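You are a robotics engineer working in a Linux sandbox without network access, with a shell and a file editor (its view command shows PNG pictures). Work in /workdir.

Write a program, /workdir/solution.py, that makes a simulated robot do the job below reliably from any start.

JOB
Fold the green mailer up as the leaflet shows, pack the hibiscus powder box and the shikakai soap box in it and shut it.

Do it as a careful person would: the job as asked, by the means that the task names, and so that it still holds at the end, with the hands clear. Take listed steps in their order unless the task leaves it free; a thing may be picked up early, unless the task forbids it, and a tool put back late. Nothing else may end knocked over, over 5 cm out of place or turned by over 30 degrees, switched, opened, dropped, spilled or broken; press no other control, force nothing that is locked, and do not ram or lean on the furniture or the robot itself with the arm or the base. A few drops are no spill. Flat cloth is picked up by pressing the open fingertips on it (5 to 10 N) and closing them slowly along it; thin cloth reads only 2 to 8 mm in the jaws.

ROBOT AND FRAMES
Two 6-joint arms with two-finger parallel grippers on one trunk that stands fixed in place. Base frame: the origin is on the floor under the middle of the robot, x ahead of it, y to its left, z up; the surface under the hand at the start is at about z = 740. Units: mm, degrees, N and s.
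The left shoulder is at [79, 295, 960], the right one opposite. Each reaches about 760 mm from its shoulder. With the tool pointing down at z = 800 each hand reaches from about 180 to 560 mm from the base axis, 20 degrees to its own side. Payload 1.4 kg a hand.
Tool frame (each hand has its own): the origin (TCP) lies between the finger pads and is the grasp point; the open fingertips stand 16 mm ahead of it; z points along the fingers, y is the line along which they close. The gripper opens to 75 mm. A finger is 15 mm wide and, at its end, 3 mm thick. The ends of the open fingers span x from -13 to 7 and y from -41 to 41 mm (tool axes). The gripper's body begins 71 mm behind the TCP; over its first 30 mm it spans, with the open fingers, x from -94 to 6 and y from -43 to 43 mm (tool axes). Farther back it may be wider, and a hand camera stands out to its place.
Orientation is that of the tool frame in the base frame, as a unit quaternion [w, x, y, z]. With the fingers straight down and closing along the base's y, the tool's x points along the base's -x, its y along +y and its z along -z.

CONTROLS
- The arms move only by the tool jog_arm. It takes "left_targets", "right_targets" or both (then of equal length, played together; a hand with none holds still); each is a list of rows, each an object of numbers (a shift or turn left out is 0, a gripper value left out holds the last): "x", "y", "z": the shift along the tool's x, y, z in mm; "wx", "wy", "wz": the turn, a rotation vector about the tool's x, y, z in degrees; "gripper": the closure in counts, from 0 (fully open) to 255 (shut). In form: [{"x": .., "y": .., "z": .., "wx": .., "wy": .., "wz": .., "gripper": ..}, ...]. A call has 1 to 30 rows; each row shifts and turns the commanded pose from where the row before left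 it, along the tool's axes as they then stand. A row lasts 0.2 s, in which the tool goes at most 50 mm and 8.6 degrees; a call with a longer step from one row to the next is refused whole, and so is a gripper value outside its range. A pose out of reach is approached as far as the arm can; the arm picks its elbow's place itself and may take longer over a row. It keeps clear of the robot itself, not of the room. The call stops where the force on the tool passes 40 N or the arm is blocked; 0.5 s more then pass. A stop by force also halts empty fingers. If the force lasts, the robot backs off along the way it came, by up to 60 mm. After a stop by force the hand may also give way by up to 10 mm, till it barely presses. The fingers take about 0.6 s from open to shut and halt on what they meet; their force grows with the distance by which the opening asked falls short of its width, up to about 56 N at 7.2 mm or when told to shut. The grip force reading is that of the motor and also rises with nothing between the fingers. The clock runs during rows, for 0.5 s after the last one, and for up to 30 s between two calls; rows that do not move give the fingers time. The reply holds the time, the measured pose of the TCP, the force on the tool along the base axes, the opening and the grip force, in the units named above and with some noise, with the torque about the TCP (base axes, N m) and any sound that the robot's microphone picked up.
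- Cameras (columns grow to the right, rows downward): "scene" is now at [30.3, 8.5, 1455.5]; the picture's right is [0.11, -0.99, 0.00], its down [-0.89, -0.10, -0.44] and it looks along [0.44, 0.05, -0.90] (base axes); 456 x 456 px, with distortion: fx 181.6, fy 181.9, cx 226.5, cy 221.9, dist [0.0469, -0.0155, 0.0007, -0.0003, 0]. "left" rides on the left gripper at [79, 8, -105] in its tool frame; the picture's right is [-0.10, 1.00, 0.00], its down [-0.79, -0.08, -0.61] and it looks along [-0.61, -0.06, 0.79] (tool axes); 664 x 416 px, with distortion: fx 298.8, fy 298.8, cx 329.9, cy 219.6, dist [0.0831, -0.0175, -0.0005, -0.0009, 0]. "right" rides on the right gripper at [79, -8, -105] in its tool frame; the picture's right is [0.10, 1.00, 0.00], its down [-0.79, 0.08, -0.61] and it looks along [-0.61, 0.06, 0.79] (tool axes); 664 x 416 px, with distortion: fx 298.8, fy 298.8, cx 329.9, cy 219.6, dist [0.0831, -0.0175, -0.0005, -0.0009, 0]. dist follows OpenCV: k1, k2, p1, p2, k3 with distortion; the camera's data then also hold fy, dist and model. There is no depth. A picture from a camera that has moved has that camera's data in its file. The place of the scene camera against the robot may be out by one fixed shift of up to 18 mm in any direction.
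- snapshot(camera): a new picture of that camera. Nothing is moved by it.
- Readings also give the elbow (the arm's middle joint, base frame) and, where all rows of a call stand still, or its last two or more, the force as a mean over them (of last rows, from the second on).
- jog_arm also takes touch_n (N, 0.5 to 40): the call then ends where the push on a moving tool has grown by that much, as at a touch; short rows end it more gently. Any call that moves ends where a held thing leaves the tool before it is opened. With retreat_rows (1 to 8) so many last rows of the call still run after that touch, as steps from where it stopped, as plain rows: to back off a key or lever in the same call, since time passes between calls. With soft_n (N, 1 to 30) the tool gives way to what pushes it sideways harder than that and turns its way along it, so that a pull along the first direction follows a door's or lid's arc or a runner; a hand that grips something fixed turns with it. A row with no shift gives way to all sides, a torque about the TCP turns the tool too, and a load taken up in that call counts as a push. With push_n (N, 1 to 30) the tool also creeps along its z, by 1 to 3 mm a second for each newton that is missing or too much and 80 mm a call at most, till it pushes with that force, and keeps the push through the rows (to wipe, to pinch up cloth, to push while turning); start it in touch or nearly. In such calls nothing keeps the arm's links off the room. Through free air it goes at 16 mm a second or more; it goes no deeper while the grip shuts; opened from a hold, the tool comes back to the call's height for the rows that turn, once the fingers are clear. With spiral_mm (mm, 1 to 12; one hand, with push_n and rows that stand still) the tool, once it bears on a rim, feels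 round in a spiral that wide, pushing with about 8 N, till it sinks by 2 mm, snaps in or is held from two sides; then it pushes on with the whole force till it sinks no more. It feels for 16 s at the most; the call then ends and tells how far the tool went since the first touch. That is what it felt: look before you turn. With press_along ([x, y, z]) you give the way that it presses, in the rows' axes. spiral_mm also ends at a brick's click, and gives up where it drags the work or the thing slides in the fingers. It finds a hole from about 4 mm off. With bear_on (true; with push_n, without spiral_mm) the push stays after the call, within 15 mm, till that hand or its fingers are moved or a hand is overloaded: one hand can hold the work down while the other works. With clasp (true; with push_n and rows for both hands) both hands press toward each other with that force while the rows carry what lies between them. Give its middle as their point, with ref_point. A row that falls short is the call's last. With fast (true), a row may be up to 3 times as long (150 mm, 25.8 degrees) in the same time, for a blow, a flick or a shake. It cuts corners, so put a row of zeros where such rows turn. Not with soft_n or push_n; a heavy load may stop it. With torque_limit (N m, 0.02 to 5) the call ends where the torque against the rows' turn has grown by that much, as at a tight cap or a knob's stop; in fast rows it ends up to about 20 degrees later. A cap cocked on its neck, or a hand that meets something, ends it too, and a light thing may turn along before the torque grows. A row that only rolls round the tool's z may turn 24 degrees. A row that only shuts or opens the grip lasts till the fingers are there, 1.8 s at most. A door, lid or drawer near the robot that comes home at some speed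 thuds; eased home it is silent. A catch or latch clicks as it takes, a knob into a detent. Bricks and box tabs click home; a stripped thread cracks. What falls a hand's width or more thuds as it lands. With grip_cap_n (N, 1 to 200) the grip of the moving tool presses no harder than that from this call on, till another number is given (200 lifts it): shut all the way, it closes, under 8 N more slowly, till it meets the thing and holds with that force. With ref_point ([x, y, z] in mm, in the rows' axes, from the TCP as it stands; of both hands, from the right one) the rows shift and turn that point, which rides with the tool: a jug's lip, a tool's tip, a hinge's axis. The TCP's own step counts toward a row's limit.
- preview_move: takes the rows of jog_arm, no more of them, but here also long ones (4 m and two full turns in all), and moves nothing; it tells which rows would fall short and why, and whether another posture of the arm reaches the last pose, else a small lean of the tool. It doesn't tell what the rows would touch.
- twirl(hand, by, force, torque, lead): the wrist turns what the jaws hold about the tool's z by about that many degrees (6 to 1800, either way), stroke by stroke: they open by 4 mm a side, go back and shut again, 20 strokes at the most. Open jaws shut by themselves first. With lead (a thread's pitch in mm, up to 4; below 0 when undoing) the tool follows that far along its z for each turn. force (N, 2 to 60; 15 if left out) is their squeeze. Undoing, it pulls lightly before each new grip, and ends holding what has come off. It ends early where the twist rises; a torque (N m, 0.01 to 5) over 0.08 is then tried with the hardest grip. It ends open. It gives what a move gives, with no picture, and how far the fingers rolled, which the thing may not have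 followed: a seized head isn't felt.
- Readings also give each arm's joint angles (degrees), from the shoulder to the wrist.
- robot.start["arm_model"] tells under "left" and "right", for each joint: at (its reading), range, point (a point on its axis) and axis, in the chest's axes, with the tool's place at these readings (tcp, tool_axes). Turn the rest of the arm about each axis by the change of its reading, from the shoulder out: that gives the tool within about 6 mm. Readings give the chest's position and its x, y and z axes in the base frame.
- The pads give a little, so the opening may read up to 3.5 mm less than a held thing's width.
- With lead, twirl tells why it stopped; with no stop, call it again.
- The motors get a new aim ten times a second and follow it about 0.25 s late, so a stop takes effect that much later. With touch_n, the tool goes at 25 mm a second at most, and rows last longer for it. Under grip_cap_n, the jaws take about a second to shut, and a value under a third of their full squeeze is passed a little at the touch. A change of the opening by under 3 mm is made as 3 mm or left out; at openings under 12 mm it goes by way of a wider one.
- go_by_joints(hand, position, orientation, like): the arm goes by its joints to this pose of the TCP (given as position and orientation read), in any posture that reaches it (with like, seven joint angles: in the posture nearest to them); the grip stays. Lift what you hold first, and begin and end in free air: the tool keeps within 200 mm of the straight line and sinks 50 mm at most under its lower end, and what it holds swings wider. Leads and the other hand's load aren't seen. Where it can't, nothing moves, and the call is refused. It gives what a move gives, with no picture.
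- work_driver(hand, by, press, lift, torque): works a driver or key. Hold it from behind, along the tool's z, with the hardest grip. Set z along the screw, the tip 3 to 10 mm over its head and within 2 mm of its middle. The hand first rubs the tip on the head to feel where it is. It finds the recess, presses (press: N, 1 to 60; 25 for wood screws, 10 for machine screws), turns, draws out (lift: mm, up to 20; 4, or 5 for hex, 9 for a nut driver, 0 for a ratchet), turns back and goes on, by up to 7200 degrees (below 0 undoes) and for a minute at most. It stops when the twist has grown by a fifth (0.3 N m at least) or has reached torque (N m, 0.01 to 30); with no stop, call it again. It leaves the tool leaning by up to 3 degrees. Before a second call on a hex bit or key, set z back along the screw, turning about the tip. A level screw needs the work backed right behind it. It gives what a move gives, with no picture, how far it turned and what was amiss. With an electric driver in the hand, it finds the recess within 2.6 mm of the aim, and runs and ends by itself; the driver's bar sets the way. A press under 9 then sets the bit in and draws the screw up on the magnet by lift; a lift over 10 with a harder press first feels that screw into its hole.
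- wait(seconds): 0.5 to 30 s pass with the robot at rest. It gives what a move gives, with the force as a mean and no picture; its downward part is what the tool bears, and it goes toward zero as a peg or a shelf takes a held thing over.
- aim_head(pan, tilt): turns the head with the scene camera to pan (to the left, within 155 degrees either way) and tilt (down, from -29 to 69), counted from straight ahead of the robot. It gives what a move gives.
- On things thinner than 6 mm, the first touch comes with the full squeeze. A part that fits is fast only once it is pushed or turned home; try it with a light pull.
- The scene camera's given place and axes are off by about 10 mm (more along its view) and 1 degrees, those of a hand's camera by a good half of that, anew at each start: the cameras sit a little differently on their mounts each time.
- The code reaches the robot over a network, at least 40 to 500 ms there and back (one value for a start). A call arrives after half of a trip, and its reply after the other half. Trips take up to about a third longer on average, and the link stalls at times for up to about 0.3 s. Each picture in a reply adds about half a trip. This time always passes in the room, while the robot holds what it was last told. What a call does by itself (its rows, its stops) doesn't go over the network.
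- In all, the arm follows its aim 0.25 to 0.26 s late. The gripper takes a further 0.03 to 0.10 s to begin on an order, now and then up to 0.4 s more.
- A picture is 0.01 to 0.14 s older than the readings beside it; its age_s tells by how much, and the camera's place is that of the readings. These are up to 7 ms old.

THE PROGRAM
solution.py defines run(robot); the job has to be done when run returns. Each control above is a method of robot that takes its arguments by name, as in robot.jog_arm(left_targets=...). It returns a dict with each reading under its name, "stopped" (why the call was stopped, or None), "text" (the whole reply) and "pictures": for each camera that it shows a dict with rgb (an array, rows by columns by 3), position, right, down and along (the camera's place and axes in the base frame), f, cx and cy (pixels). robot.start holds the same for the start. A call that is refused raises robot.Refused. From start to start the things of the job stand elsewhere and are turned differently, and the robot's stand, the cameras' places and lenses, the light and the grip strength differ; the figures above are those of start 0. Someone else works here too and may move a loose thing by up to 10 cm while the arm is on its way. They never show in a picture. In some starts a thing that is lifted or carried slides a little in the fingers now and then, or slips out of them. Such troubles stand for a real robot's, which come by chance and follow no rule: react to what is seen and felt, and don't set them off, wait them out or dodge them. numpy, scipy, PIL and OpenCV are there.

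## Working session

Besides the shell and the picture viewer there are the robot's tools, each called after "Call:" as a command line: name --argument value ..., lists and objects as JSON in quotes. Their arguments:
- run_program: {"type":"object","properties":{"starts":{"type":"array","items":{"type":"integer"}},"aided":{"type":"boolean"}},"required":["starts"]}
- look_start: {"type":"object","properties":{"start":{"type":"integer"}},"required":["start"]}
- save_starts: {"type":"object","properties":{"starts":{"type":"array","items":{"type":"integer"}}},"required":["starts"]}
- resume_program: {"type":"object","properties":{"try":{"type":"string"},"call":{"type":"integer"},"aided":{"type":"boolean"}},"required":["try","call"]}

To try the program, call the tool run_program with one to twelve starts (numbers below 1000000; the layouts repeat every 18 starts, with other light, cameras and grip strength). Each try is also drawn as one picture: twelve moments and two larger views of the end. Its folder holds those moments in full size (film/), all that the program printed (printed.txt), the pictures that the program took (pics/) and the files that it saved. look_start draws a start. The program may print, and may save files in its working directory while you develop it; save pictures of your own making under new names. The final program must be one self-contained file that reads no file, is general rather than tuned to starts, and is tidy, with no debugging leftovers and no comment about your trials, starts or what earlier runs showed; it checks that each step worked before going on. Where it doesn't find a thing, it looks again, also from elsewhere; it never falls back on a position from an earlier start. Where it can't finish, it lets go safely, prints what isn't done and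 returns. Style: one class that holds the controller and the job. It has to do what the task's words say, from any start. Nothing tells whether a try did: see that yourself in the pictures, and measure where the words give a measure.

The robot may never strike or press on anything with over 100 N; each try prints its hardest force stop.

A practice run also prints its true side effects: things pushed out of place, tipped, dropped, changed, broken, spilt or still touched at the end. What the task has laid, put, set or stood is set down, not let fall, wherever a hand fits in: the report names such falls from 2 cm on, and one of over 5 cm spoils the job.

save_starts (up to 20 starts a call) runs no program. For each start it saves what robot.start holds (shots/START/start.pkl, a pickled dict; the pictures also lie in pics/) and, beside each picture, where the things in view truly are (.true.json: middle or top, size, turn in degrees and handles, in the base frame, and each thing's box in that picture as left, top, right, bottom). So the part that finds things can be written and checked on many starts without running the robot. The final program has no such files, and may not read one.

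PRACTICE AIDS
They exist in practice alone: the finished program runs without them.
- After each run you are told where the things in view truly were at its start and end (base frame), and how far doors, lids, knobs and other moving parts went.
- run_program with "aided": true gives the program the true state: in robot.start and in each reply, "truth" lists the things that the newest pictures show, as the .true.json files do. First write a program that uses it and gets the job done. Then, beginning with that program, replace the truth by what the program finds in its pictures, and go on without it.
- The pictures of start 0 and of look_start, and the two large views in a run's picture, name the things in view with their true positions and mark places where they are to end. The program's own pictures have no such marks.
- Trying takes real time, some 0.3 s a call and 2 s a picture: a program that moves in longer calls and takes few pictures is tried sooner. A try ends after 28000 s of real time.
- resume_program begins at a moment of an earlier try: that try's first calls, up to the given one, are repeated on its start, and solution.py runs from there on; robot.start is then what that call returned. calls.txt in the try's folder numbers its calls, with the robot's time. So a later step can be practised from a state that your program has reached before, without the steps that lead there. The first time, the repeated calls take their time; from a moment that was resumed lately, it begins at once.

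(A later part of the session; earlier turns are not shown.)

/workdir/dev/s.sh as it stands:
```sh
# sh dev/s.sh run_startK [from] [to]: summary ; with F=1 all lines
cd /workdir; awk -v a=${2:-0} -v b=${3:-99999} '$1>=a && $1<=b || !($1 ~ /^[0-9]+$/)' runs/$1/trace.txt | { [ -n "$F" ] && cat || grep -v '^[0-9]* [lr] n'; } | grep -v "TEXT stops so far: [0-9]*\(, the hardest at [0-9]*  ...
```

```bash
cd /workdir; for d in runs/09[0-2]_start* runs/08[5-9]_start*; do r=$(basename $d); [ -f $d/trace.txt ] || continue; echo "== $r"; F=1 W=140 sh dev/s.sh $r | grep -A6 "> nudge_back" | grep -E "g-?122,54|g-?122,97|g-?122,9" | cut -c1-120 | head -4; done 2>/dev/null | head -120; cat dev/devwrap.py | head -150
```

```text
== 090_start62
== 090_start77
741 r n14 g122,54,120 e4,1,0 F1,2,-1 op0.0/44 mv0.6,3.7,0.9 lift4,4 b=92 f=92 wR=5  
742 r n13 g122,97,113 e1,-1,5 F-0,-1,0 op0.0/44 mv0.6,3.7,0.9 b=84 f=89 wR=1  
== 090_start79
592 r n14 g122,54,120 e6,5,-5 F2,1,-1 op0.0/44 mv0.4,-12.3,0.5 lift3,3 b=92 wR=4 f=91  
593 r n13 g122,97,113 e3,1,1 F0,-2,1 op0.0/44 mv0.4,-12.3,0.5 b=81 wR=0 f=88  
601 r n11 g122,54,120 e4,5,-2 F1,3,-1 op0.0/43 mv1.7,-13.3,-0.1 lift3,3 b=92 wR=4 f=91  
602 r n13 g122,97,113 e1,1,4 F-0,-1,1 op0.0/44 mv1.7,-13.3,-0.1 b=82 wR=1 f=88  
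== 090_start83
463 r n14 g122,54,120 e7,4,-5 F0,5,-2 op0.0/44 mv2.7,-1.0,0.7 lift2,2 b=92 wR=3 f=91  
464 r n13 g122,97,113 e4,2,2 F-0,-1,1 op0.0/45 mv2.7,-1.0,0.7 b=81 wR=1 f=89  
472 r n10 g122,54,120 e7,5,-3 F-1,4,-3 op0.0/44 mv2.5,0.9,0.2 lift2,2 b=92 wR=4 f=90  
473 r n13 g122,97,113 e3,3,2 F0,-3,0 op0.0/45 mv2.5,0.9,0.2 b=82 wR=1 f=89  
== 091_start20
451 r n14 g122,54,120 e2,2,-4 F0,4,-2 op0.0/44 mv1.9,-5.4,0.0 lift4,4 f=92 b=91 wR=9  
452 r n13 g122,97,113 e-2,-1,1 F0,-1,-1 op0.0/45 mv1.9,-5.4,0.0 f=88 b=84 wR=4  
== 091_start29
505 r n14 g122,54,120 e4,2,-6 F-0,4,-2 op0.0/44 mv1.4,3.6,0.4 lift3,3 b=92 wR=4 f=92  
506 r n13 g122,97,113 e1,1,1 F-0,-1,0 op0.0/45 mv1.4,3.6,0.4 b=83 wR=1 f=89  
== 091_start66
488 r n14 g122,54,120 e3,4,-3 F0,2,-2 op0.0/38 mv-5.5,3.3,0.7 lift4,4 beR=87 b=91 wR=4 f=92  
489 r n13 g122,97,113 e-2,3,2 F1,-3,2 op0.0/38 mv-5.5,3.3,0.7 beR=83 b=80 wR=1 f=89  
497 r n10 g122,54,120 e2,4,-2 F1,1,0 op0.0/38 mv-4.3,3.3,0.7 lift3,2 beR=88 b=92 wR=5 f=91  
498 r n13 g122,97,113 e-2,2,2 F1,-3,1 op0.0/38 mv-4.3,3.3,0.7 beR=83 b=84 wR=2 f=89  
== 091_start69
473 r n14 g122,54,120 e3,4,-3 F1,-0,-1 op0.0/40 mv5.9,-0.3,-0.3 lift4,4 b=92 beR=88 wR=5 f=92  
474 r n13 g122,97,113 e-2,1,1 F1,-2,1 op0.0/40 mv5.9,-0.3,-0.3 b=84 beR=85 wR=2 f=88  
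== 091_start70
500 r n14 g122,54,120 e3,3,-6 F1,4,-3 op0.0/42 mv-1.8,8.5,0.5 lift4,3 b=92 f=92 beR=88 wR=7  
501 r n13 g122,97,113 e-1,0,-0 F0,-1,-0 op0.0/42 mv-1.8,8.5,0.5 b=84 f=90 beR=85 wR=2  
== 091_start80
510 r n14 g122,54,120 e4,2,-6 F-0,3,-4 op0.0/44 mv-3.3,-4.5,0.9 lift4,4 b=92 beR=88 f=92 wR=6  
511 r n13 g122,97,113 e-1,-1,1 F-1,-1,-1 op0.0/43 mv-3.3,-3.5,0.9 b=84 beR=85 f=89 wR=1  
== 091_start95
608 r n14 g122,54,120 e8,0,-3 F2,1,-0 op0.0/44 mv0.4,4.3,0.8 lift3,3 b=92 wR=4 f=92  
609 r n13 g122,97,113 e5,-2,2 F0,-1,0 op0.0/45 mv0.4,4.3,0.8 b=81 wR=1 f=90  
617 r n10 g122,54,120 e7,0,-2 F1,3,-2 op0.0/45 mv0.4,4.6,0.5 lift3,3 b=92 wR=5 f=92  
618 r n13 g122,97,113 e4,-3,1 F0,-1,-0 op0.0/45 mv0.4,4.6,0.5 b=83 wR=1 f=90  
== 091_start97
469 r n14 g122,54,120 e3,3,-4 F1,2,-1 op0.0/44 mv0.2,-11.6,0.5 lift4,4 b=92 beR=88 f=92 wR=5  
470 r n13 g122,97,113 e-1,-0,2 F1,-4,1 op0.0/44 mv0.2,-11.6,0.5 b=82 beR=85 f=89 wR=1  
== 092_start36
402 r n14 g122,54,120 e4,5,-3 F-0,3,-1 op0.0/43 mv-5.5,2.2,0.4 lift3,2 f=91 b=91 wR=8  
403 r n13 g122,97,113 e1,4,3 F0,-1,0 op0.0/43 mv-5.5,2.2,0.4 f=89 b=79 wR=5  
411 r n11 g122,54,120 e3,6,-2 F0,4,-2 op0.0/43 mv-6.6,0.2,0.2 lift2,1 b=91 wR=7  
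412 r n13 g122,97,113 e-0,3,3 F1,-1,-0 op0.0/43 mv-6.6,0.2,0.2 b=79 wR=5  
== 092_start37
416 r n15 g122,54,120 e17,1,-3 F0,2,-1 op0.0/41 mv0.3,-9.2,0.5 lift2,2 wR=2 f=91 b=91  
417 r n13 g122,97,113 e14,1,3 F1,-4,2 op0.0/41 mv0.3,-9.2,0.5 f=89 b=83  
== 092_start42
448 r n14 g122,54,120 e6,4,-4 F-0,2,-0 op0.0/43 mv-3.9,-2.3,1.6 lift3,3 b=92 wR=3 f=92  
449 r n13 g122,97,113 e5,3,2 F0,-1,-0 op0.0/43 mv-3.9,-2.3,1.6 b=83 wR=2 f=89  
== 092_start45
371 r n14 g122,54,120 e5,4,-4 F1,2,-0 op0.0/43 mv-0.2,10.1,0.9 lift3,3 f=92 b=91 wR=4  
372 r n13 g122,97,113 e1,0,2 F0,-1,0 op0.0/43 mv-0.2,10.1,0.9 f=88 b=83 wR=1  
== 092_start46
== 092_start49
396 r n13 g122,54,120 e2,2,-2 F-0,2,-0 op0.0/42 mv2.3,-3.2,0.3 lift3,3 f=91 b=92 wR=5  
397 r n13 g122,97,113 e1,0,2 F0,-1,0 op0.0/42 mv2.3,-3.2,0.3 f=88 b=83 lid=7 wR=2  
== 092_start50
397 r n13 g122,54,120 e2,3,-2 F-1,3,-4 op0.0/46 mv-1.2,10.3,0.4 lift4,4 beR=88 f=92 wR=8 b=92  
398 r n13 g122,97,113 e-1,-0,2 F0,-1,1 op0.0/46 mv-1.2,10.3,0.4 beR=85 f=89 wR=4 b=84  
== 092_start53
378 r n14 g122,54,120 e6,4,-2 F-0,2,-1 op0.0/46 mv-0.9,-1.4,0.9 lift3,3 wR=8 b=92 f=92  
379 r n13 g122,97,113 e3,2,2 F0,-2,1 op0.0/46 mv-1.0,-0.4,0.9 wR=4 b=81 f=89  
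387 r n10 g122,54,120 e5,3,-1 F1,1,-1 op0.0/46 mv-1.6,-1.8,0.4 lift3,2 wR=8 b=92 f=91  
388 r n13 g122,97,113 e2,1,3 F0,-0,1 op0.0/46 mv-1.7,-0.8,0.4 wR=4 b=81 f=89  
== 092_start57
498 r n15 g122,54,120 e2,5,-4 F-0,2,-1 op0.0/44 mv-3.3,8.3,0.5 lift4,4 f=92 b=91 beR=87 wR=5  
499 r n13 g122,97,113 e-3,1,2 F0,-4,1 op0.0/43 mv-3.3,8.3,0.5 f=89 b=84 beR=85 wR=2  
== 092_start76
477 r n14 g122,54,120 e5,7,-2 F0,2,-0 op0.0/44 mv-0.7,-0.5,0.8 lift4,3 b=91 wR=4 f=92  
478 r n13 g122,97,113 e1,4,1 F1,-2,0 op0.0/45 mv-0.7,-0.5,0.8 b=82 wR=1 f=89  
== 085_start11
== 086_start19
== 086_start21
== 086_start26
== 086_start31
== 087_start22
== 087_start23
== 087_start24
== 087_start25
== 088_start39
== 088_start40
== 088_start41
== 088_start43
== 088_start44
== 088_start47
== 088_start48
== 088_start51
== 088_start52
== 089_start58
== 089_start59
== 089_start61
== 089_start65


# ======================= development wrapper (not part of the program) =======================
import pickle, time, os, traceback, re
np.set_printoptions(precision=1, suppress=True, linewidth=220)
TN={'front wall':'front','back wall':'back','lid':'lid','tuck flap':'tuck'}
for _a,_b in (('right','R'),('left','L')):
    TN.update({_a+' outer wall':'outer'+_b,_a+' wall top':'top'+_b,_a+' inner wall':'inner'+_b,_a+' back ear':'back ear'+_b,_a+' front ear':'front ear'+_b,_a+' lid wing':'wing'+_b})
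def sh(n): return n.replace('back ear','be').replace('front ear','fe').replace('outer','o').replace('inner','i').replace('top','t').replace('wing','w')
def fm(v,d=0): return ','.join(f'%.{d}f'%a for a in v)
class Spy:
    def __init__(s,robot,job): s.r=robot; s.job=job; s.Refused=robot.Refused; s.start=robot.start
    def __getattr__(s,name):
        def f(**kw):
            r=getattr(s.r,name)(**kw); j=s.job; j.calls+=1; j.take_truth(r)
            odd=[l for l in r['text'].splitlines() if not re.match(r'(time|left_|right_|chest|head pan|left joints|right joints|heard: click|stops so far)',l)]
            if odd and name!='snapshot': j.log('TEXT',' | '.join(odd)[:400])
            if name=='snapshot': j.last_pic=(kw['camera'],r['pictures'][kw['camera']])
            return r
        return f
class Dev(MailerJob):
    def __init__(s,robot):
        s.calls=0; s.tang={}; s.tpose=None; s.tbox={}; s.shown={}; s.t0=time.time(); s.npic=0
        MailerJob.__init__(s,Spy(robot,s))
    def log(s,*a): open('trace.txt','a').write(' '.join(map(str,(s.calls,*a)))+'\n')
    def take_truth(s,r):
        piv={}
        for t in r.get('truth') or []:
            n=TN.get(t['name'][13:])
            if n: s.tang[n]=t['now']; piv[n]=t['pivot']
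            if t['name'].endswith(' box'): s.tbox[t['name']]=np.array([*t['centre'],t['yaw'],t.get('tilt',0)])
            if t['name']=='green mailer': s.tpose=np.array([*t['centre'][:2],t['yaw']]); s.tlift=(t['centre'][2]-741,t['tilt'])
    def off(s):
        if s.tpose is None or s.pose is None: return ''
        d=s.tpose-s.pose; return 'mv'+fm([*(spin(Z,-s.pose[2])@[*d[:2],0])[:2]*[s.flip,1],wrap(d[2])*s.flip],1)+(' lift%.0f,%.0f'%s.tlift if max(s.tlift)>1 else '')
    def play(s,hand,rows,cap=None):
        try: MailerJob.play(s,hand,rows,cap)
        finally:
            if rows and s.pose is not None:
                ch={n:round(a) for n,a in s.tang.items() if abs(a-s.shown.get(n,0))>1.5}; s.shown.update({n:s.tang[n] for n in ch}); r=s.reading; o=f'{hand[0]} n{len(rows)}'
                if hand in s.goal and norm(s.reached(hand)-s.goal[hand].place)<40: o+=f" g{fm(s.goal[hand].place)} e{fm(s.reached(hand)-s.goal[hand].place)} F{fm(spin(Z,-s.pose[2])@r[hand+'_wrist_force']*[s.flip,1,1])} op{r[hand+'_opening']:.1f}/{r[hand+'_gripper_force']:.0f}"
                else: o+=' fly '+fm(r[hand+'_position'])+' e%.0f'%norm(s.measured(hand)[0]-s.aim[hand][0])
                s.log(o,s.off(),' '.join(f'{sh(n)}={a}' for n,a in s.mirrored(ch).items()),'CLICK'*('heard: click' in r['text']),r['stopped'] or '')
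    def view(s,camera):
        v=MailerJob.view(s,camera); os.makedirs('v',exist_ok=True)
        pickle.dump(dict(cam=camera,pic=s.last_pic[1],read={k:a for k,a in s.reading.items() if k!='pictures'},x=s.errors,scene=s.scene_camera,pose=s.pose,angles=s.angles,tpose=s.tpose,tang=dict(s.tang),tbox=dict(s.tbox),locked=set(s.clicked)),open(f'v/{s.calls:04d}.pkl','wb')); return v
    def read_folds(s,views,pose):
        f=MailerJob.read_folds(s,views,pose); s.share=max(f.share,s.share); return f
    def look(s,*hands):
        if s.script is not None: return
        t=time.time(); s.share=0; MailerJob.look(s,*hands)
        s.log('LOOK %.2f %.0fs'%(s.share,time.time()-t),fm(s.pose),s.off(),' '.join(f'{sh(n)}={a:.0f}'+(f'/{s.tang[n]:.0f}' if n in s.tang and abs(s.tang[n]-a)>2 else '') for n,a in s.angles.items() if abs(a)>2 or abs(s.tang.get(n,0))>2))
    def locate_box(s,name):
        MailerJob.locate_box(s,name); s.log('BOX',name[:4],fm(s.boxes[name]),'true',fm(s.tbox.get(name,[])))
    def save(s,name):
        d={k:v for k,v in s.__dict__.items() if k not in('robot','reading','last_pic')}; d['room']=tuple(s.room) if s.room else None; d['goal']={}
        pickle.dump(d,open(f'state_{s.calls}.pkl','wb')); s.log('SAVE',name,'t%.0f real%.0f'%(s.reading['time'],time.time()-s.t0))
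    def load_state(s,run,call):
        s.__dict__.update(pickle.load(open(f'/workdir/runs/{run}/state_{call}.pkl','rb'))); s.moving=FOLDS; s.room=Room(*s.room); s.t0=time.time(); s.clicked=s.__dict__.pop('locked',s.clicked)
    def prepare(s,stage):
        t=time.time(); v=MailerJob.prepare(s,stage); sc=s.rehearse(v)[0]
        s.log('PREP',stage.title[4:18],fm(s.pose),v.flip,v.worker,'leeway %.0f'%s.leeway(sc,s.pose[None])[0],'%.0fs'%(time.time()-t)); s.save('prepared'); return v
    def course(s,cost,toll):
        tc,path=MailerJob.course(s,cost,toll); s.log('COURSE',fm(path[0]),'->',fm(path[-1]),'cost %.0f togo %.0f'%(at_poses(cost,path[-1:])[0],at_poses(tc,path[:1])[0])); return tc,path
    def attempt(s,stage):
        if s.RESUME and s.FIRST:
            if s.FIRST not in stage.title: return
            s.FIRST=None
        if not stage.done(): s.save(stage.title)
        if s.STOP and s.STOP in stage.title: raise Setback('dev stop')
        MailerJob.attempt(s,stage)
    def call(s,control,**kw):
        try: MailerJob.call(s,control,**kw)
        except Setback as e: s.log('SETBACK',e); raise
    def require(s,c,trouble):
        if s.script is None and not c: s.log('SETBACK',trouble)
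        MailerJob.require(s,c,trouble)
    def dwell(s,seconds):
        MailerJob.dwell(s,seconds)
        if s.script is None and s.RESUME and seconds>=20: s.robot.snapshot(camera='scene'); s.log('DWELL',*[f'{sh(n)}={a:.1f}' for n,a in s.mirrored(s.tang).items() if n in('back','lid','tuck','front')])
    def glance(s): MailerJob.glance(s); s.log('GLANCE',fm(s.pose),s.off())
    def begin(s):
        if s.RESUME:
            s.load_state(*s.RESUME[:2])
            if len(s.RESUME)>2:
                s.calls=s.RESUME[2]; s.aim={h:s.measured(h) for h in SIDE}; s.take_truth(s.reading); s.pose=s.tpose.copy(); s.angles={**s.angles,**s.tang}; s.recover(); s.glance(); s.look()
            return s.stages(min((1,-1),key=s.swing_cost) if s.angles['back']<30 else 1)
        st=MailerJob.begin(s); s.log('CAL',fm(s.pose),s.off(),*[fm(e,1) for e in s.errors.values()]); return st
    RESUME=None; STOP=None; FIRST=None
def _logged(n):
    def f(s,*a,**k):
        if s.script is None: s.log('>',n,*[x if isinstance(x,str) else fm(x) for x in a if isinstance(x,str) or isinstance(x,np.ndarray) and x.shape==(3,) and n in('put','pick')])
        return getattr(MailerJob,n)(s,*a,**k)
    return f
for _n in 'pry take_edge hold_down hold_front push_ear nudge_back crease_side roll_side seat_side crease_flap squeeze_flap carry drag park put pick draw_box slide_aside lift_wing recover'.split(): setattr(Dev,_n,_logged(_n))
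def main(robot,table={},stop=None):
    t=robot.start['time']; Dev.RESUME=None; Dev.STOP=stop
    if t>0: Dev.RESUME,Dev.FIRST,Dev.STOP=table[min(table,key=lambda k:abs(k-t))]
    s=Dev(robot)
    try: s.do()
    except Exception: s.log(traceback.format_exc()); print('CRASH',traceback.format_exc()[-300:])
    s.log('END real%.0f'%(time.time()-s.t0))
```

```bash
cd /workdir; for s in 53 76 37; do echo "== $s"; F=1 W=140 sh dev/s.sh 092_start$s | grep -m1 -A22 "> roll_side" | cut -c1-130 | tail -18; done; for d in runs/09[0-2]_start*; do r=$(basename $d); echo $r $(sh dev/s.sh $r | grep LOOK | grep -o " b=[0-9/]*" | head -12 | tr -d '\n'); done; sed -n 1,90p src/a_geometry.py
```

```text
== 53
398 r n15 g65,3,27 e1,-1,1 F0,-0,4 op29.6/1 mv0.2,-0.5,0.4 feR=94 b=83 iR=73 tR=80  
398 > seat_side
399 r n8 g91,3,26 e2,-0,0 F0,-1,1 op8.6/44 mv0.2,-0.5,0.4 beR=90 feR=90 iR=107 tR=73  
400 r n6 g91,3,26 e2,-0,0 F1,-0,2 op8.6/44 mv0.2,-0.5,0.4   
401 r n20 g91,3,26 e2,-2,-2 F2,-2,13 op8.6/43 mv0.2,-0.5,0.4   
402 r n10 g91,3,26 e3,-3,-2 F0,-2,18 op8.6/44 mv0.2,-0.5,0.4   
403 r n7 g91,3,26 e4,-5,-4 F1,-1,23 op8.6/43 mv0.2,-0.5,0.4   
404 r n6 g91,3,26 e5,-6,-5 F1,-2,25 op8.6/44 mv0.2,-0.5,0.4   
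405 r n20 g91,3,25 e1,-0,1 F1,-2,2 op8.6/44 mv0.2,-0.5,0.4   
406 r n10 g91,3,26 e1,0,1 F-1,1,0 op11.5/0 mv0.2,-0.5,0.4 iR=109 tR=69  
407 r n8 g91,3,26 e2,0,0 F-0,1,1 op8.4/60 mv0.2,-0.5,0.4 iR=107 tR=73  
408 r n6 g91,3,26 e2,0,0 F1,-0,1 op9.0/15 mv0.2,-0.5,0.4   
409 r n20 g91,3,26 e2,-1,-2 F1,-1,13 op9.0/16 mv0.2,-0.5,0.4   
410 r n10 g91,3,26 e2,-3,-3 F1,0,17 op9.0/16 mv0.2,-0.5,0.4 iR=105 tR=75  
411 r n7 g91,3,26 e3,-4,-6 F-0,0,20 op9.0/15 mv0.2,-0.5,0.4 iR=104 tR=77  
412 r n18 g91,3,24 e2,0,-1 F1,-2,1 op9.0/16 mv0.2,-0.5,0.4   
413 r n10 g91,3,26 e0,1,1 F-0,0,2 op12.2/0 mv0.2,-0.5,0.4 tR=75  
414 r n8 g91,3,26 e1,1,1 F1,0,3 op8.4/60 mv0.2,-0.5,0.4   
== 76
488 r n23 g48,3,63 e-0,-4,-4 F3,-2,2 op74.8/0 mv-1.8,-2.9,0.8 beR=91 oR=90 tR=65 iR=40  
489 r n15 g65,3,27 e1,-1,-0 F-1,0,2 op29.6/1 mv-1.8,-2.9,0.8 b=84 tR=89 iR=63 feR=93  
489 > seat_side
490 r n8 g91,3,26 e0,1,2 F0,1,2 op8.4/58 mv-0.8,-0.9,0.8 beR=90 tR=72 iR=109 feR=90  
491 r n6 g91,3,26 e0,1,2 F-0,1,3 op9.0/15 mv-0.8,-0.9,0.8   
492 r n22 g91,3,28 e1,-1,-3 F0,-0,12 op9.0/15 mv-0.8,-0.9,0.8   
493 r n12 g91,3,28 e1,-3,-5 F-0,-0,14 op9.0/15 mv-0.8,-0.9,0.8 tR=80 iR=100  
494 r n8 g91,3,28 e2,-8,-18 F-2,4,12 op9.4/10 mv-0.8,-0.9,0.8 b=88 tR=82 iR=98 CLICK 
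495 r n19 g91,3,13 e1,-3,-2 F-0,1,1 op9.2/10 mv-0.8,-0.9,0.8   
496 r n12 g91,3,26 e-1,1,2 F0,-1,1 op12.2/0 mv-0.8,-0.9,0.8   
497 r n8 g91,3,26 e0,1,2 F1,-0,2 op8.6/58 mv-0.8,-0.9,0.8   
498 r n6 g91,3,26 e0,1,2 F2,-1,1 op9.2/15 mv-0.8,-0.9,0.8   
499 r n22 g91,3,28 e0,-1,-2 F1,2,12 op9.2/15 mv-0.8,-0.9,0.8   
500 r n12 g91,3,28 e1,-3,-5 F1,-1,16 op9.2/15 mv-0.8,-0.9,0.8   
501 r n8 g91,3,28 e1,-5,-11 F-0,2,16 op9.2/15 mv-0.8,-0.9,0.8   
502 r n20 g91,3,22 e1,1,1 F1,-1,-0 op9.2/15 mv-0.8,-0.9,0.8   
503 r n6 g91,3,110 e1,-0,-6 F-0,-0,-1 op26.2/0 mv-0.8,-0.9,0.8 tR=80  
504 l n13 g-42,-57,113 e-1,-2,-7 F-0,1,-1 op30.0/0 mv-0.8,-0.9,0.8   
== 37
427 r n22 g48,3,63 e-3,0,1 F3,-4,3 op75.0/0 mv-1.4,-8.8,0.6 iR=33 tR=66 oR=90 beR=91  
428 r n15 g65,3,27 e-1,1,2 F-2,3,2 op29.8/1 mv-1.4,-8.8,0.6 iR=62 tR=90 oR=89 feR=89 beR=89  
428 > seat_side
429 r n8 g91,3,26 e1,2,4 F-1,0,2 op8.6/54 mv-0.1,-7.0,-0.4 iR=111 tR=69 f=87  
430 r n6 g91,3,26 e1,2,4 F1,-0,1 op9.0/14 mv-0.1,-7.0,-0.4   
431 r n23 g91,3,30 e0,-0,-3 F0,1,11 op9.0/14 mv-0.1,-7.0,-0.4   
432 r n13 g91,3,30 e1,-3,-6 F0,1,15 op9.2/14 mv-0.1,-7.0,-0.4 iR=100 tR=80  
433 r n9 g91,3,30 e1,-4,-11 F-1,3,16 op9.2/15 mv-0.1,-7.0,-0.4 b=87 CLICK 
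434 r n21 g91,3,22 e2,3,1 F-1,4,0 op9.2/14 mv-0.1,-7.0,-0.4   
435 r n11 g91,3,26 e-0,5,8 F-0,1,1 op12.4/0 mv-0.1,-7.0,-0.4 lid=-2  
436 r n8 g91,3,26 e1,5,8 F1,-0,3 op8.8/54 mv-0.1,-7.0,-0.4   
437 r n6 g91,3,26 e1,5,8 F0,-0,2 op9.2/14 mv-0.1,-7.0,-0.4   
438 r n22 g91,3,34 e1,2,-3 F0,-0,9 op9.2/13 mv-0.1,-7.0,-0.4   
439 r n12 g91,3,34 e1,0,-5 F1,1,15 op9.2/14 mv-0.1,-7.0,-0.4   
440 r n9 g91,3,34 e1,-2,-13 F-0,2,15 op9.2/13 mv-0.1,-7.0,-0.4   
441 r n21 g91,3,26 e2,4,-0 F1,0,-0 op9.2/14 mv-0.1,-7.0,-0.4   
442 r n6 g91,3,110 e1,3,-2 F-1,-0,-2 op26.2/0 mv-0.1,-7.0,-0.4   
443 l n12 g-42,-57,114 e-0,-2,-4 F0,-0,-1 op30.2/0 mv-0.1,-7.0,-0.4   
090_start62 b=84 b=83 b=74 b=75 b=74 b=73 b=74 b=73 b=73 b=74
090_start77 b=84 b=81 b=81 b=70 b=70 b=70 b=71 b=71 b=71 b=71 b=84 b=88
090_start79 b=84/80 b=83 b=81 b=81 b=70 b=70 b=71 b=70 b=70 b=70 b=70 b=81
090_start83 b=83 b=82 b=80 b=71 b=71 b=71 b=71 b=71 b=71 b=71 b=81 b=83
091_start20 b=83 b=80 b=80 b=71 b=71 b=70 b=70 b=71 b=71 b=84 b=88 b=88
091_start29 b=83 b=80 b=80 b=70 b=71 b=71 b=71 b=71 b=71 b=71 b=83 b=88
091_start66 b=83 b=79 b=79 b=72 b=72 b=73 b=71 b=71 b=71 b=71 b=81 b=84
091_start69 b=83 b=82 b=81 b=72 b=73 b=73 b=70 b=70 b=71 b=71 b=85 b=88
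091_start70 b=83 b=80 b=79 b=72 b=72 b=72 b=72 b=73 b=73 b=73 b=85 b=89
091_start80 b=83 b=75 b=75 b=71 b=71 b=72 b=71 b=70 b=71 b=71 b=70 b=70
091_start95 b=83 b=81 b=81 b=70 b=70 b=70 b=71 b=72 b=72 b=71 b=82 b=84
091_start97 b=83 b=82 b=81 b=71 b=71 b=72 b=69 b=70 b=70 b=70 b=83 b=88
092_start36 b=83 b=80 b=79 b=70 b=70 b=71 b=71 b=71 b=71 b=71 b=79 b=80
092_start37 b=83 b=80 b=80 b=68 b=68 b=69 b=69 b=69 b=69 b=83 b=87 b=87
092_start42 b=83 b=81 b=81 b=70 b=70 b=71 b=71 b=71 b=71 b=83 b=88 b=88
092_start45 b=84 b=82 b=82 b=72 b=72 b=71 b=71 b=72 b=71 b=83 b=88 b=88
092_start46
092_start49 b=85/82 b=84/80 b=83/80 b=73/70 b=73/70 b=73/70 b=73/70 b=72/69 b=72/70 b=73/70 b=73/70 b=88/83
092_start50 b=83 b=80 b=80 b=72 b=72 b=72 b=73 b=73 b=73 b=85 b=89 b=89
092_start53 b=84 b=82 b=81 b=72 b=72 b=72 b=71 b=71 b=71 b=81 b=82 b=88
092_start57 b=83 b=81 b=81 b=72 b=72 b=72 b=69 b=69 b=69 b=69 b=84 b=88
092_start76 b=83 b=79 b=78 b=70 b=71 b=71 b=70 b=71 b=71 b=71 b=83 b=88
"""Fold the green mailer as its leaflet shows, pack the two boxes in it and shut it.

Units are mm, degrees, N and s. The mailer's frame has its origin on the table under the middle
of the base panel, y toward the lid and z up. A pose of the mailer is (x, y, yaw) in the base frame.
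"""
import re
from collections import namedtuple
from functools import partial
from itertools import islice, product

import cv2
import numpy as np
from scipy.ndimage import distance_transform_edt, grey_erosion, map_coordinates, uniform_filter
from scipy.optimize import least_squares
from scipy.sparse.csgraph import dijkstra
from scipy.spatial.distance import cdist
from scipy.spatial.transform import Rotation

X, Y, Z = np.eye(3)
TABLE = 740.0


# ---------------------------------------------------------------------------------- geometry

def unit(v):
    v = np.asarray(v, float)
    return v / (np.linalg.norm(v, axis=-1, keepdims=True) + 1e-12)


def norm(v):
    return np.sqrt(np.sum(np.square(v), -1))


def cos_sin(degrees):
    return np.cos(np.radians(degrees)), np.sin(np.radians(degrees))


def wrap(degrees):
    return (degrees + 180) % 360 - 180


def spin(axis, degrees):
    """Rotation about an axis; an array of angles gives an array of matrices."""
    x, y, z = axis
    k = np.array([[0, -z, y], [z, 0, -x], [-y, x, 0]]) / np.sqrt(x * x + y * y + z * z)
    c, s = cos_sin(np.asarray(degrees, float)[..., None, None])
    return np.eye(3) + s * k + (1 - c) * (k @ k)


def turned(rotation, v):
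    """Rotations applied to vectors, both with any leading dimensions."""
    return (rotation @ np.asarray(v, float)[..., None])[..., 0]


def from_vector(degrees):
    return Rotation.from_rotvec(np.radians(degrees)).as_matrix()


def to_vector(rotation):
    return np.degrees(Rotation.from_matrix(rotation).as_rotvec())


def nearest_rotation(matrix):
    u, _, v = np.linalg.svd(matrix)
    return u @ v


def pointing(z, x):
    """Tool orientation with the fingers along z and the tool's x as near to x as can be."""
    z = unit(z)
    x = unit(x - z * (x @ z))
    return np.array([x, np.cross(z, x), z]).T


def on_table(pose):
    """Rotation and origin of a frame that lies on the table at (x, y, yaw)."""
    pose = np.asarray(pose, float)
    return spin(Z, pose[..., 2]), pose * [1, 1, 0] + TABLE * Z


def placed(points, poses):
    """Points of the mailer's frame in the base frame, for one pose or for each of several."""
    yaw, centre = on_table(poses)
    return points @ np.swapaxes(yaw, -1, -2) + centre[..., None, :]


def cuboid_gap(points, cuboids):
    """Distance of each point from the nearest of some cuboids (rotation, centre, half sizes)."""
    gap = np.full(points.shape[:-1], 1e3)
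    for rotation, centre, half in cuboids:
```

```bash
cd /workdir; F=1 W=140 sh dev/s.sh 092_start36 | grep -E "g-?122,54|g-?122,97|g48,3,63|g65,3,27|PREP" | cut -c1-120 | tail -52; F=1 W=140 sh dev/s.sh 092_start36 204 240 | cut -c1-130
```

```text
79 PREP front wall is  331,-77,0 1 right leeway 9 63s
132 PREP lid is not lif 319,-115,15 1 right leeway 14 17s
204 PREP back wall is n 363,81,-83 1 right leeway 13 61s
254 PREP right ears are 438,82,-90 1 right leeway 14 24s
305 PREP left ears are  484,-19,-90 -1 left leeway 14 24s
359 PREP right side is  461,37,-98 1 right leeway 14 22s
402 r n14 g122,54,120 e4,5,-3 F-0,3,-1 op0.0/43 mv-5.5,2.2,0.4 lift3,2 f=91 b=91 wR=8  
403 r n13 g122,97,113 e1,4,3 F0,-1,0 op0.0/43 mv-5.5,2.2,0.4 f=89 b=79 wR=5  
411 r n11 g122,54,120 e3,6,-2 F0,4,-2 op0.0/43 mv-6.6,0.2,0.2 lift2,1 b=91 wR=7  
412 r n13 g122,97,113 e-0,3,3 F1,-1,-0 op0.0/43 mv-6.6,0.2,0.2 b=79 wR=5  
423 r n23 g48,3,63 e-1,-2,-5 F3,-2,2 op74.9/0 mv-6.9,1.1,0.3 oR=90 beR=91 tR=42 iR=68  
424 r n15 g65,3,27 e0,-1,-3 F-2,-1,1 op30.2/0 mv-6.9,1.1,0.3 beR=89 tR=38 iR=117  
475 PREP right side is  463,30,-98 1 right leeway 14 1s
490 r n11 g122,54,120 e4,9,-4 F1,2,-1 op0.0/40 mv-4.3,2.0,0.5 lift2,2 f=90 b=91 wR=7  
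491 r n13 g122,97,113 e1,4,1 F-0,-2,1 op0.0/41 mv-4.3,2.0,0.5 b=80 wR=5  
499 r n11 g122,54,120 e4,9,-4 F1,2,-1 op0.0/41 mv-5.4,2.9,0.4 lift2,1 b=91 wR=7  
500 r n13 g122,97,113 e2,5,1 F1,-2,2 op0.0/40 mv-5.4,2.9,0.4 b=80 wR=5  
512 r n21 g65,3,27 e1,-4,-6 F-1,1,0 op30.4/0 mv-7.0,0.7,0.7 tR=47 iR=110  
575 PREP right side is  425,94,-97 1 right leeway 14 23s
590 r n11 g122,54,120 e5,10,-5 F-0,1,-1 op0.0/43 mv-5.4,3.3,0.1 f=89 b=90 wR=7  
591 r n13 g122,97,113 e3,8,1 F-0,-2,1 op0.0/43 mv-5.4,3.3,0.1 b=78 wR=5  
599 r n11 g122,54,120 e5,10,-5 F1,2,-1 op0.0/43 mv-5.1,2.2,-0.1 b=90 wR=7  
600 r n13 g122,97,113 e3,8,2 F-1,1,1 op0.0/43 mv-5.1,2.2,-0.1 b=78 wR=5  
612 r n21 g65,3,27 e0,0,-2 F-0,0,1 op30.4/0 mv-5.6,1.9,0.2 beR=89 tR=47 iR=108  
662 PREP right side is  427,91,-97 1 right leeway 14 2s
678 r n11 g122,54,120 e7,7,-4 F1,2,-1 op0.0/43 mv-6.1,2.6,0.7 lift2,1 f=90 b=91 wR=7  
679 r n13 g122,97,113 e3,5,1 F1,-1,1 op0.0/44 mv-6.1,2.6,0.7 b=78 wR=5  
687 r n12 g122,54,120 e6,8,-5 F0,1,-1 op0.0/43 mv-5.3,1.7,0.8 b=90 wR=7  
688 r n13 g122,97,113 e3,4,0 F1,-4,2 op0.0/43 mv-5.3,1.7,0.8 b=80 wR=5  
700 r n21 g65,3,27 e2,-2,-6 F-1,0,0 op29.9/0 mv-3.7,3.1,0.3 tR=48 iR=109  
762 PREP right side is  385,139,-92 1 right leeway 14 18s
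777 r n11 g122,54,120 e7,7,-6 F-1,4,-2 op0.0/43 mv-4.4,2.6,0.9 lift2,1 f=90 b=90 wR=7  
778 r n13 g122,97,113 e4,4,-1 F0,-1,0 op0.0/42 mv-4.4,2.6,0.9 b=78 wR=5  
786 r n12 g122,54,120 e7,7,-7 F-0,1,-1 op0.0/43 mv-3.4,2.6,0.8 b=91 wR=7  
787 r n13 g122,97,113 e3,5,-2 F0,-3,2 op0.0/43 mv-3.4,2.6,0.8 b=79 wR=5  
799 r n21 g65,3,27 e2,-1,-2 F-1,1,2 op30.4/1 mv-4.5,3.4,0.4 beR=89 tR=48 iR=108  
853 PREP right side is  385,129,-91 1 right leeway 14 1s
870 r n11 g122,54,120 e3,4,-2 F1,2,1 op0.0/40 mv-4.4,2.2,0.7 lift3,3 f=91 b=91 wR=7  
871 r n13 g122,97,113 e2,1,1 F0,-1,-0 op0.0/39 mv-5.4,2.2,0.7 f=88 b=79 wR=5  
879 r n11 g122,54,120 e3,4,-4 F1,2,-0 op0.0/40 mv-4.4,1.9,0.5 lift3,2 f=91 b=91 wR=7  
880 r n13 g122,97,113 e0,1,1 F0,-1,1 op0.0/40 mv-4.4,1.9,0.5 f=89 b=80 wR=5  
892 r n21 g65,3,27 e2,-3,-6 F-1,-0,1 op30.4/0 mv-3.8,3.2,0.2 tR=49 iR=109  
954 PREP right side is  407,21,-95 1 right leeway 14 20s
969 r n11 g122,54,120 e3,5,-4 F1,2,-1 op0.0/43 mv-6.5,2.3,0.3 lift2,2 f=91 b=91 wR=7  
970 r n13 g122,97,113 e-1,1,-1 F1,-2,3 op0.0/43 mv-6.5,2.3,0.3 f=89 b=83 wR=5  
982 r n20 g65,3,27 e1,-5,-4 F-0,1,1 op29.9/0 mv-6.1,2.3,0.3 oR=89 tR=48 iR=108  
1033 PREP right side is  406,20,-95 1 right leeway 14 1s
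1050 r n11 g122,54,120 e4,5,-4 F-1,2,-2 op0.0/40 mv-5.9,2.0,0.5 lift2,2 f=90 b=91 wR=7  
1051 r n13 g122,97,113 e0,2,-1 F-0,-2,-1 op0.0/40 mv-5.9,2.0,0.5 f=88 b=81 wR=5  
1059 r n10 g122,54,120 e4,5,-3 F1,3,-1 op0.0/40 mv-4.9,3.5,0.5 lift3,3 f=91 b=91 wR=7  
1060 r n13 g122,97,113 e1,2,-1 F1,-1,1 op0.0/40 mv-4.9,3.5,0.5 f=88 b=80 wR=5  
1072 r n20 g65,3,27 e2,-3,0 F-1,-0,2 op29.9/0 mv-4.5,3.8,0.1 tR=48 iR=107  
204 LOOK 0.91 6s 363,81,-83 mv-3.2,2.7,-0.1 f=86 feR=-8 wR=10 feL=-8
204 PREP back wall is n 363,81,-83 1 right leeway 13 61s
204 SAVE prepared t447 real358
205 l n8 fly 236,284,1033 e2 mv-3.2,2.7,-0.1   
205 > hold_down
206 l n13 g-20,20,68 e1,2,4 F-0,1,1 op0.0/41 mv-3.2,2.7,-0.1   
208 l n2 g-20,20,14 e1,1,3 F-2,-2,2 op0.0/40 mv-3.2,2.7,-0.1   
209 l n1 g-20,20,14 e1,-1,-1 F-0,0,0 op0.0/41 mv-3.2,2.7,-0.1   
210 l n1 g-20,20,14 e0,-0,-1 F-0,1,1 op0.0/41 mv-3.2,2.7,-0.1   
211 l n1 g-20,20,14 e-1,-1,-1 F-0,0,0 op0.0/41 mv-3.2,2.7,-0.1   
212 l n11 g-20,20,3 e0,-4,-1 F1,-0,16 op0.0/41 mv-3.2,2.7,-0.1   
213 r n5 fly 186,-67,1028 e2 mv-3.2,2.7,-0.1   
215 r n9 fly 503,-102,1027 e2 mv-3.2,2.7,-0.1   
216 LOOK 0.93 6s 362,80,-83 mv-3.4,3.9,-0.2 f=87 feR=-8 wR=10 feL=-7
217 r n17 g143,174,68 e0,3,4 F-1,-1,1 op22.1/0 mv-3.4,3.9,-0.2   
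218 r n2 g143,174,18 e-0,1,1 F-1,-3,1 op22.1/0 mv-3.4,3.9,-0.2   
219 r n1 g143,174,18 e0,1,1 F-0,-1,-0 op22.1/0 mv-3.4,3.9,-0.2   
220 r n1 g143,174,18 e0,1,1 F-0,-1,0 op22.1/0 mv-3.4,3.9,-0.2   
221 r n1 g143,174,18 e-1,0,0 F0,-5,2 op22.1/0 mv-3.4,3.9,-0.2   
222 r n4 g126,182,16 e1,0,1 F0,-0,1 op22.1/0 mv-3.4,3.9,-0.2   
223 r n4 g107,188,23 e4,-0,-2 F-0,-6,2 op22.1/0 mv-3.4,3.9,0.8 wR=19  
224 r n5 g111,188,16 e2,1,1 F0,-3,-0 op2.1/47 mv-3.4,3.9,-0.2 wR=27  
225 r n20 g121,49,129 e6,9,-1 F2,4,8 op2.6/11 mv-3.4,3.9,-0.2 b=79 lid=14 wR=7  
226 l n4 g-20,17,32 e-5,-1,-2 F-1,0,-3 op0.0/41 mv-3.4,3.9,-0.2   
226 > hold_down
227 l n29 g-200,20,68 e-2,-2,-2 F-0,-2,1 op0.0/41 mv-3.4,3.9,0.8   
228 l n2 g-200,20,14 e-1,1,1 F0,1,2 op0.0/40 mv-3.4,3.9,0.8   
229 l n1 g-200,20,14 e-0,-0,0 F-1,-1,-0 op0.0/41 mv-3.4,3.9,0.8   
230 l n7 g-200,20,3 e1,-1,-0 F-1,1,15 op0.0/40 mv-3.4,3.9,0.8   
231 r n17 g121,-58,60 e5,15,15 F8,-1,8 op3.9/15 mv-4.1,7.0,1.8 beL=-4 beR=-4 wR=-2  
233 r n15 g121,65,129 e2,0,-1 F-0,-4,-1 op2.9/8 mv-4.1,7.0,1.8 beL=-1 beR=-1 lid=0 wR=2  
234 r n4 g174,73,157 e3,-2,-3 F-2,-4,-0 op39.8/0 mv-4.1,7.0,1.8   
235 l n5 g-200,19,73 e-2,-4,-4 F0,2,-2 op0.0/41 mv-4.1,7.0,1.8   
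236 l n9 fly 308,135,986 e2 mv-4.1,7.0,1.8 f=86 b=83  
238 r n15 fly 338,-99,949 e4 mv-4.1,7.0,1.8   
239 LOOK 0.94 7s 366,80,-82 mv-4.3,2.3,0.7 f=86 b=83 feR=-8 feL=-8
239 SAVE the right ears are not in t542 real424
240 COURSE 366,80,-82 -> 440,80,-90 cost 0 togo 45
240 > carry
```

```bash
cd /workdir; sed -n 90,190p src/a_geometry.py; for d in runs/09[0-2]_start*; do r=$(basename $d); F=1 W=140 sh dev/s.sh $r | awk '/g122,97,113/{match($0,/ b=[0-9]+/); b=substr($0,RSTART,RLENGTH)} /g48,3,63/{l=$0; sub(/.*mv[^ ]* /,"",l); e=$5} /g65,3,27/{m=$0; sub(/.*mv[^ ]* /,"",m); print b, e, l, "|", m; b="(locked)"}' | head -3 | sed "s/^/$r /"; done
```

```text
    for rotation, centre, half in cuboids:
        gap = np.minimum(gap, norm(np.maximum(abs((points - centre) @ rotation) - half, 0)))
    return gap


# ------------------------------------------------------------------------------------- arms

SIDE = {'left': 1, 'right': -1}
OTHER = {'left': 'right', 'right': 'left'}
ARM_BASE = {hand: np.array([60, 300.0 * side, 960]) for hand, side in SIDE.items()}
LIMITS = np.array([[-148, 173], [-88, 118], [2, 175], [-88, 88], [2, 178], [-118, 118]], float)
STIFFNESS = np.array([80, 80, 80, 10, 10, 10.0])          # of the joints, N m per radian
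UPPER_ARM, FOREARM, WRIST_DROP = 264.0, np.array([245, 0, 60.0]), 74.0
FLANGE_TO_TCP = np.array([-44, 0, -166.3])
DOWN = np.diag([-1.0, 1, -1])
TIP = np.array([0, 0, 16.0])                              # between the fingertips, tool frame
FULL_OPENING = 75.0
TRUNK_OUTLINE = np.array([166, 425.0])                    # half sizes of the plate that bears the arms
PEDESTAL = 92.0                                           # radius of the column under that plate
TRUNK = [(np.eye(3), np.array(centre, float), np.array(half, float)) for centre, half in (
    ((0, 0, 828), (*TRUNK_OUTLINE, 29)), ((77, 300, 920), (56, 56, 85)), ((77, -300, 920), (56, 56, 85)),
    ((5, 0, 1170), (40, 40, 320)))]                       # plate, shoulders and the head's mast

# The arm as balls (x, y, z, radius): on the forearm, on the wrist, on the gripper, on a finger.
FOREARM_BALLS = np.array([(0, 0, 0, 52)] + [(x, 0, 58, 40) for x in (0, 48, 96, 144, 192)], float)
WRIST_BALLS = np.array([(0, -14, 74, 42), (0, 14, 74, 42), (48, 0, 5, 35), (72, 0, 5, 35)], float)
BODY_BALLS = np.array([(x, y, -83, 22) for x in (-76, -44, -12) for y in (-24, 24)]
                      + [(-44, 0, z, 34) for z in (-112, -140, -168)]
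                      + [(83, -10, -113, 22), (83, 10, -113, 22), (15, 0, -118, 14),
                         (42, 0, -118, 14), (-84, 0, -101, 21)], float)
FINGER_BALLS = np.array([(0, 2, 11, 5), (0, 3, 1, 6), (-11, 3, 1, 6), (-2, 4, -12, 8),
                         (-20, 4, -12, 8), (-4, 6, -27, 10), (-32, 6, -27, 10), (-7, 9, -44, 13),
                         (-28, 9, -44, 13), (-48, 9, -44, 13), (-9, 13, -58, 14),
                         (-38, 13, -58, 14), (-68, 13, -58, 14)], float)
RADII = np.concatenate([FOREARM_BALLS, WRIST_BALLS, BODY_BALLS, FINGER_BALLS, FINGER_BALLS])[:, 3]
ARM_BALLS = len(FOREARM_BALLS) + len(WRIST_BALLS)
BULKY_BALLS = ARM_BALLS + len(BODY_BALLS)

Chain = namedtuple('Chain', 'tcp tool pivots axes forearm wrist')


def forward(hand, q):
    """The arm at joint angles q (any leading dimensions)."""
    side, q = SIDE[hand], np.asarray(q, float)
    yawed = spin(Z, -side * q[..., 0])
    upper = yawed @ spin(Y, q[..., 1])
    forearm = upper @ spin(Y, q[..., 2] - 90)
    wrist = forearm @ spin(Y, q[..., 3] - 90)
    rolled = wrist @ spin(X, side * (q[..., 4] - 90))
    flange = rolled @ spin(Z, side * q[..., 5])
    shoulder = ARM_BASE[hand] + 20 * yawed[..., 0]
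    elbow = shoulder + UPPER_ARM * upper[..., 2]
    knuckle = elbow + forearm @ FOREARM
    centre = knuckle - WRIST_DROP * wrist[..., 2]
    pivots = np.stack([ARM_BASE[hand] + 0 * elbow, shoulder, elbow, knuckle, centre, centre], -2)
    axes = np.stack([-side * yawed[..., 2]] + [yawed[..., 1]] * 3
                    + [side * wrist[..., 0], side * rolled[..., 2]], -2)
    return Chain(centre + flange @ FLANGE_TO_TCP, flange @ DOWN, pivots, axes, forearm, wrist)


def inverse(hand, tcp, tool):
    """Joint angles for tool poses, and how far they stay from the joints' and the reach's limits."""
    side, flange = SIDE[hand], tool @ DOWN
    centre = tcp - flange @ FLANGE_TO_TCP - ARM_BASE[hand]
    yaw = np.arctan2(centre[..., 1], centre[..., 0])
    m = spin(Z, -np.degrees(yaw)) @ flange
    pitch = np.arctan2(m[..., 0, 2], m[..., 2, 2])
    out = norm(centre[..., :2]) - 20 + WRIST_DROP * np.sin(pitch)
    up = centre[..., 2] + WRIST_DROP * np.cos(pitch)
    span, fore = np.hypot(out, up), norm(FOREARM)
    bend = np.arccos(np.clip((span**2 - UPPER_ARM**2 - fore**2) / (2 * UPPER_ARM * fore), -1, 1))
    lift = np.arctan2(out, up) - np.arctan2(fore * np.sin(bend), UPPER_ARM + fore * np.cos(bend))
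    elbow = bend + np.arctan2(FOREARM[2], FOREARM[0])
    q = np.degrees(np.stack([-side * yaw, lift, elbow, pitch + np.pi - lift - elbow,
                             np.pi / 2 - side * np.arcsin(np.clip(m[..., 1, 2], -1, 1)),
                             side * np.arctan2(m[..., 1, 0], m[..., 1, 1])], -1))
    return q, np.minimum(joint_margin(q), (UPPER_ARM + fore - span) / 2)


def joint_margin(q):
    return np.minimum(q - LIMITS[:, 0], LIMITS[:, 1] - q).min(-1)


def arm_balls(chain, opening):
    """Centres of the balls that stand for the arm; their radii are RADII."""
    finger = FINGER_BALLS[:, :3] + Y * opening / 2
    parts = ((FOREARM_BALLS, chain.forearm, chain.pivots[..., 2, :]),
             (WRIST_BALLS, chain.wrist, chain.pivots[..., 4, :]),
             (np.r_[BODY_BALLS[:, :3], finger, finger * [1, -1, 1]], chain.tool, chain.tcp))
    return np.concatenate([balls[:, :3] @ np.swapaxes(rotation, -1, -2) + origin[..., None, :]
                           for balls, rotation, origin in parts], -2)


def arm_gap(balls, others):
    """The gap between one arm, short of its gripper, and the bulk of the other."""
    apart = norm(balls[..., :ARM_BALLS, None, :] - others[..., None, :BULKY_BALLS, :])
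    return (apart - RADII[:BULKY_BALLS] - RADII[:ARM_BALLS, None]).min((-2, -1))


def joint_torques(chain, point, force, torque=np.zeros(3)):
    """Torques (N m) at the joints from a force at a point and a torque in N mm."""
090_start77  b=84 e-2,-1,-3 beR=92 oR=91 tR=65 iR=38   | beR=90 tR=93 feR=94 iR=58  
090_start77 (locked) e-2,-2,-3 beR=89 oR=89 tR=65 iR=39   | tR=99 iR=53  
090_start79  b=82 e0,-2,-6 beR=91 oR=90 tR=69 iR=37   | b=84 beR=94 tR=89 iR=61  
090_start79 (locked) e-4,1,-4 beR=90 oR=90 tR=64 iR=39   | tR=99 feR=93 iR=53  
090_start83  b=82 e-0,-4,-5 beR=92 oR=91 tR=71 iR=35   | b=84 beR=89 oR=89 tR=89 iR=65 feR=92  
090_start83 (locked) e-2,-8,-9 beR=90 oR=90 tR=79 iR=31   | tR=99 feR=90 iR=58  
091_start20  b=84 e0,-3,-5 oR=90 tR=72 beR=91 iR=35   | tR=93 iR=58  
091_start20 (locked) e-2,1,-4 oR=90 tR=70 beR=90 iR=36   | feR=91 tR=99 iR=55  
091_start29  b=83 e-3,-3,-6 oR=90 tR=71 iR=35   | tR=90 iR=64  
091_start29 (locked) e-2,-1,-7 beR=90 iR=38 tR=70 oR=90   | iR=55 tR=99 feR=92  
091_start66  b=84 e-0,-3,-7 beR=91 oR=90 tR=70 iR=39   | b=85 tR=96 iR=56 feR=93  
091_start66 (locked) e-2,-5,-6 oR=90 iR=38 tR=68   | iR=53 feR=92 tR=99  
091_start69  b=84 e-1,-2,-3 beR=91 oR=90 tR=66 iR=37   | beR=89 oR=89 tR=91 feR=89 iR=60  
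091_start69 (locked) e-1,1,-4 oR=90 tR=68 iR=37   | tR=99 feR=91 iR=53  
091_start70  b=84 e-1,-5,-5 oR=90 beR=91 tR=68 iR=38   | tR=92 iR=57  
091_start70 (locked) e-1,-1,-5 oR=90 tR=67 beR=90 iR=38   | tR=98 feR=89 iR=55  
091_start80  b=84 e-0,-3,-4 beR=92 oR=90 tR=71 iR=36   | beR=94 feR=95 tR=90 iR=60  
091_start80 (locked) e-3,1,-5 beR=90 oR=90 tR=66 iR=38   | tR=99 iR=55  
091_start95  b=83 e1,-2,-4 beR=91 oR=90 tR=70 iR=35   | beR=93 tR=90 iR=60  
091_start95 (locked) e-1,-1,-5 beR=90 oR=90 tR=70 iR=37   | tR=99 feR=93 iR=54  
091_start97  b=82 e-1,-2,-4 beR=91 oR=90 tR=66 iR=37   | tR=89 iR=60  
091_start97 (locked) e-5,1,-1 beR=90 oR=90 tR=62 iR=40   | tR=99 feR=94 iR=51  
092_start36  b=79 e-1,-2,-5 oR=90 beR=91 tR=42 iR=68   | beR=89 tR=38 iR=117  
092_start36  b=80 e-1,-2,-5 oR=90 beR=91 tR=42 iR=68   | tR=47 iR=110  
092_start36  b=78 e-1,-2,-5 oR=90 beR=91 tR=42 iR=68   | beR=89 tR=47 iR=108  
092_start37  b=83 e-3,0,1 iR=33 tR=66 oR=90 beR=91   | iR=62 tR=90 oR=89 feR=89 beR=89  
092_start37 (locked) e-6,1,-3 iR=38 tR=62 oR=90   | iR=50 tR=99 beR=90  
092_start42  b=83 e-1,-5,-8 beR=92 oR=90 tR=78 iR=32   | tR=90 iR=63 feR=94  
092_start42 (locked) e-3,-1,-5 beR=90 oR=90 tR=66 iR=38   | tR=99 iR=52 feR=94  
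092_start45  b=83 e1,-4,-6 oR=90 tR=77 beR=91 iR=32   | b=85 tR=93 iR=59  
092_start45 (locked) e-1,-1,-6 oR=90 tR=70 beR=90 iR=37   | tR=99 iR=54  
092_start49  b=83 e-0,-5,-8 iR=32 tR=77 oR=91 beR=92   | iR=63 feR=95 tR=90 beR=94  
092_start49 (locked) e-3,7,1 iR=42 tR=57 oR=90 beR=90   | iR=55 tR=99 feR=90  
092_start50  b=84 e-1,-4,-3 iR=36 tR=68 oR=90 beR=90   | iR=54 tR=95 feR=94  
092_start50 (locked) e-1,-2,-6 iR=37 tR=69 oR=90 beR=90   | feR=93 iR=54 tR=99  
092_start53  b=81 e1,-4,-5 beR=93 iR=38 tR=68 oR=91   | feR=94 b=83 iR=73 tR=80  
092_start53 (locked) e1,-1,-7 oR=90 tR=71 iR=36   | feR=91 tR=99 iR=54  
092_start57  b=84 e-2,-3,-4 oR=90 tR=66 beR=90 iR=39   | feR=91 tR=92 iR=61  
092_start57 (locked) e-2,-1,-6 oR=90 beR=90 tR=69 iR=38   | feR=91 tR=99 iR=54  
092_start76  b=82 e-0,-4,-4 beR=91 oR=90 tR=65 iR=40   | b=84 tR=89 iR=63 feR=93  
092_start76 (locked) e-2,-3,-8 beR=90 oR=90 tR=76 iR=34   | tR=99 iR=52 feR=91  
```

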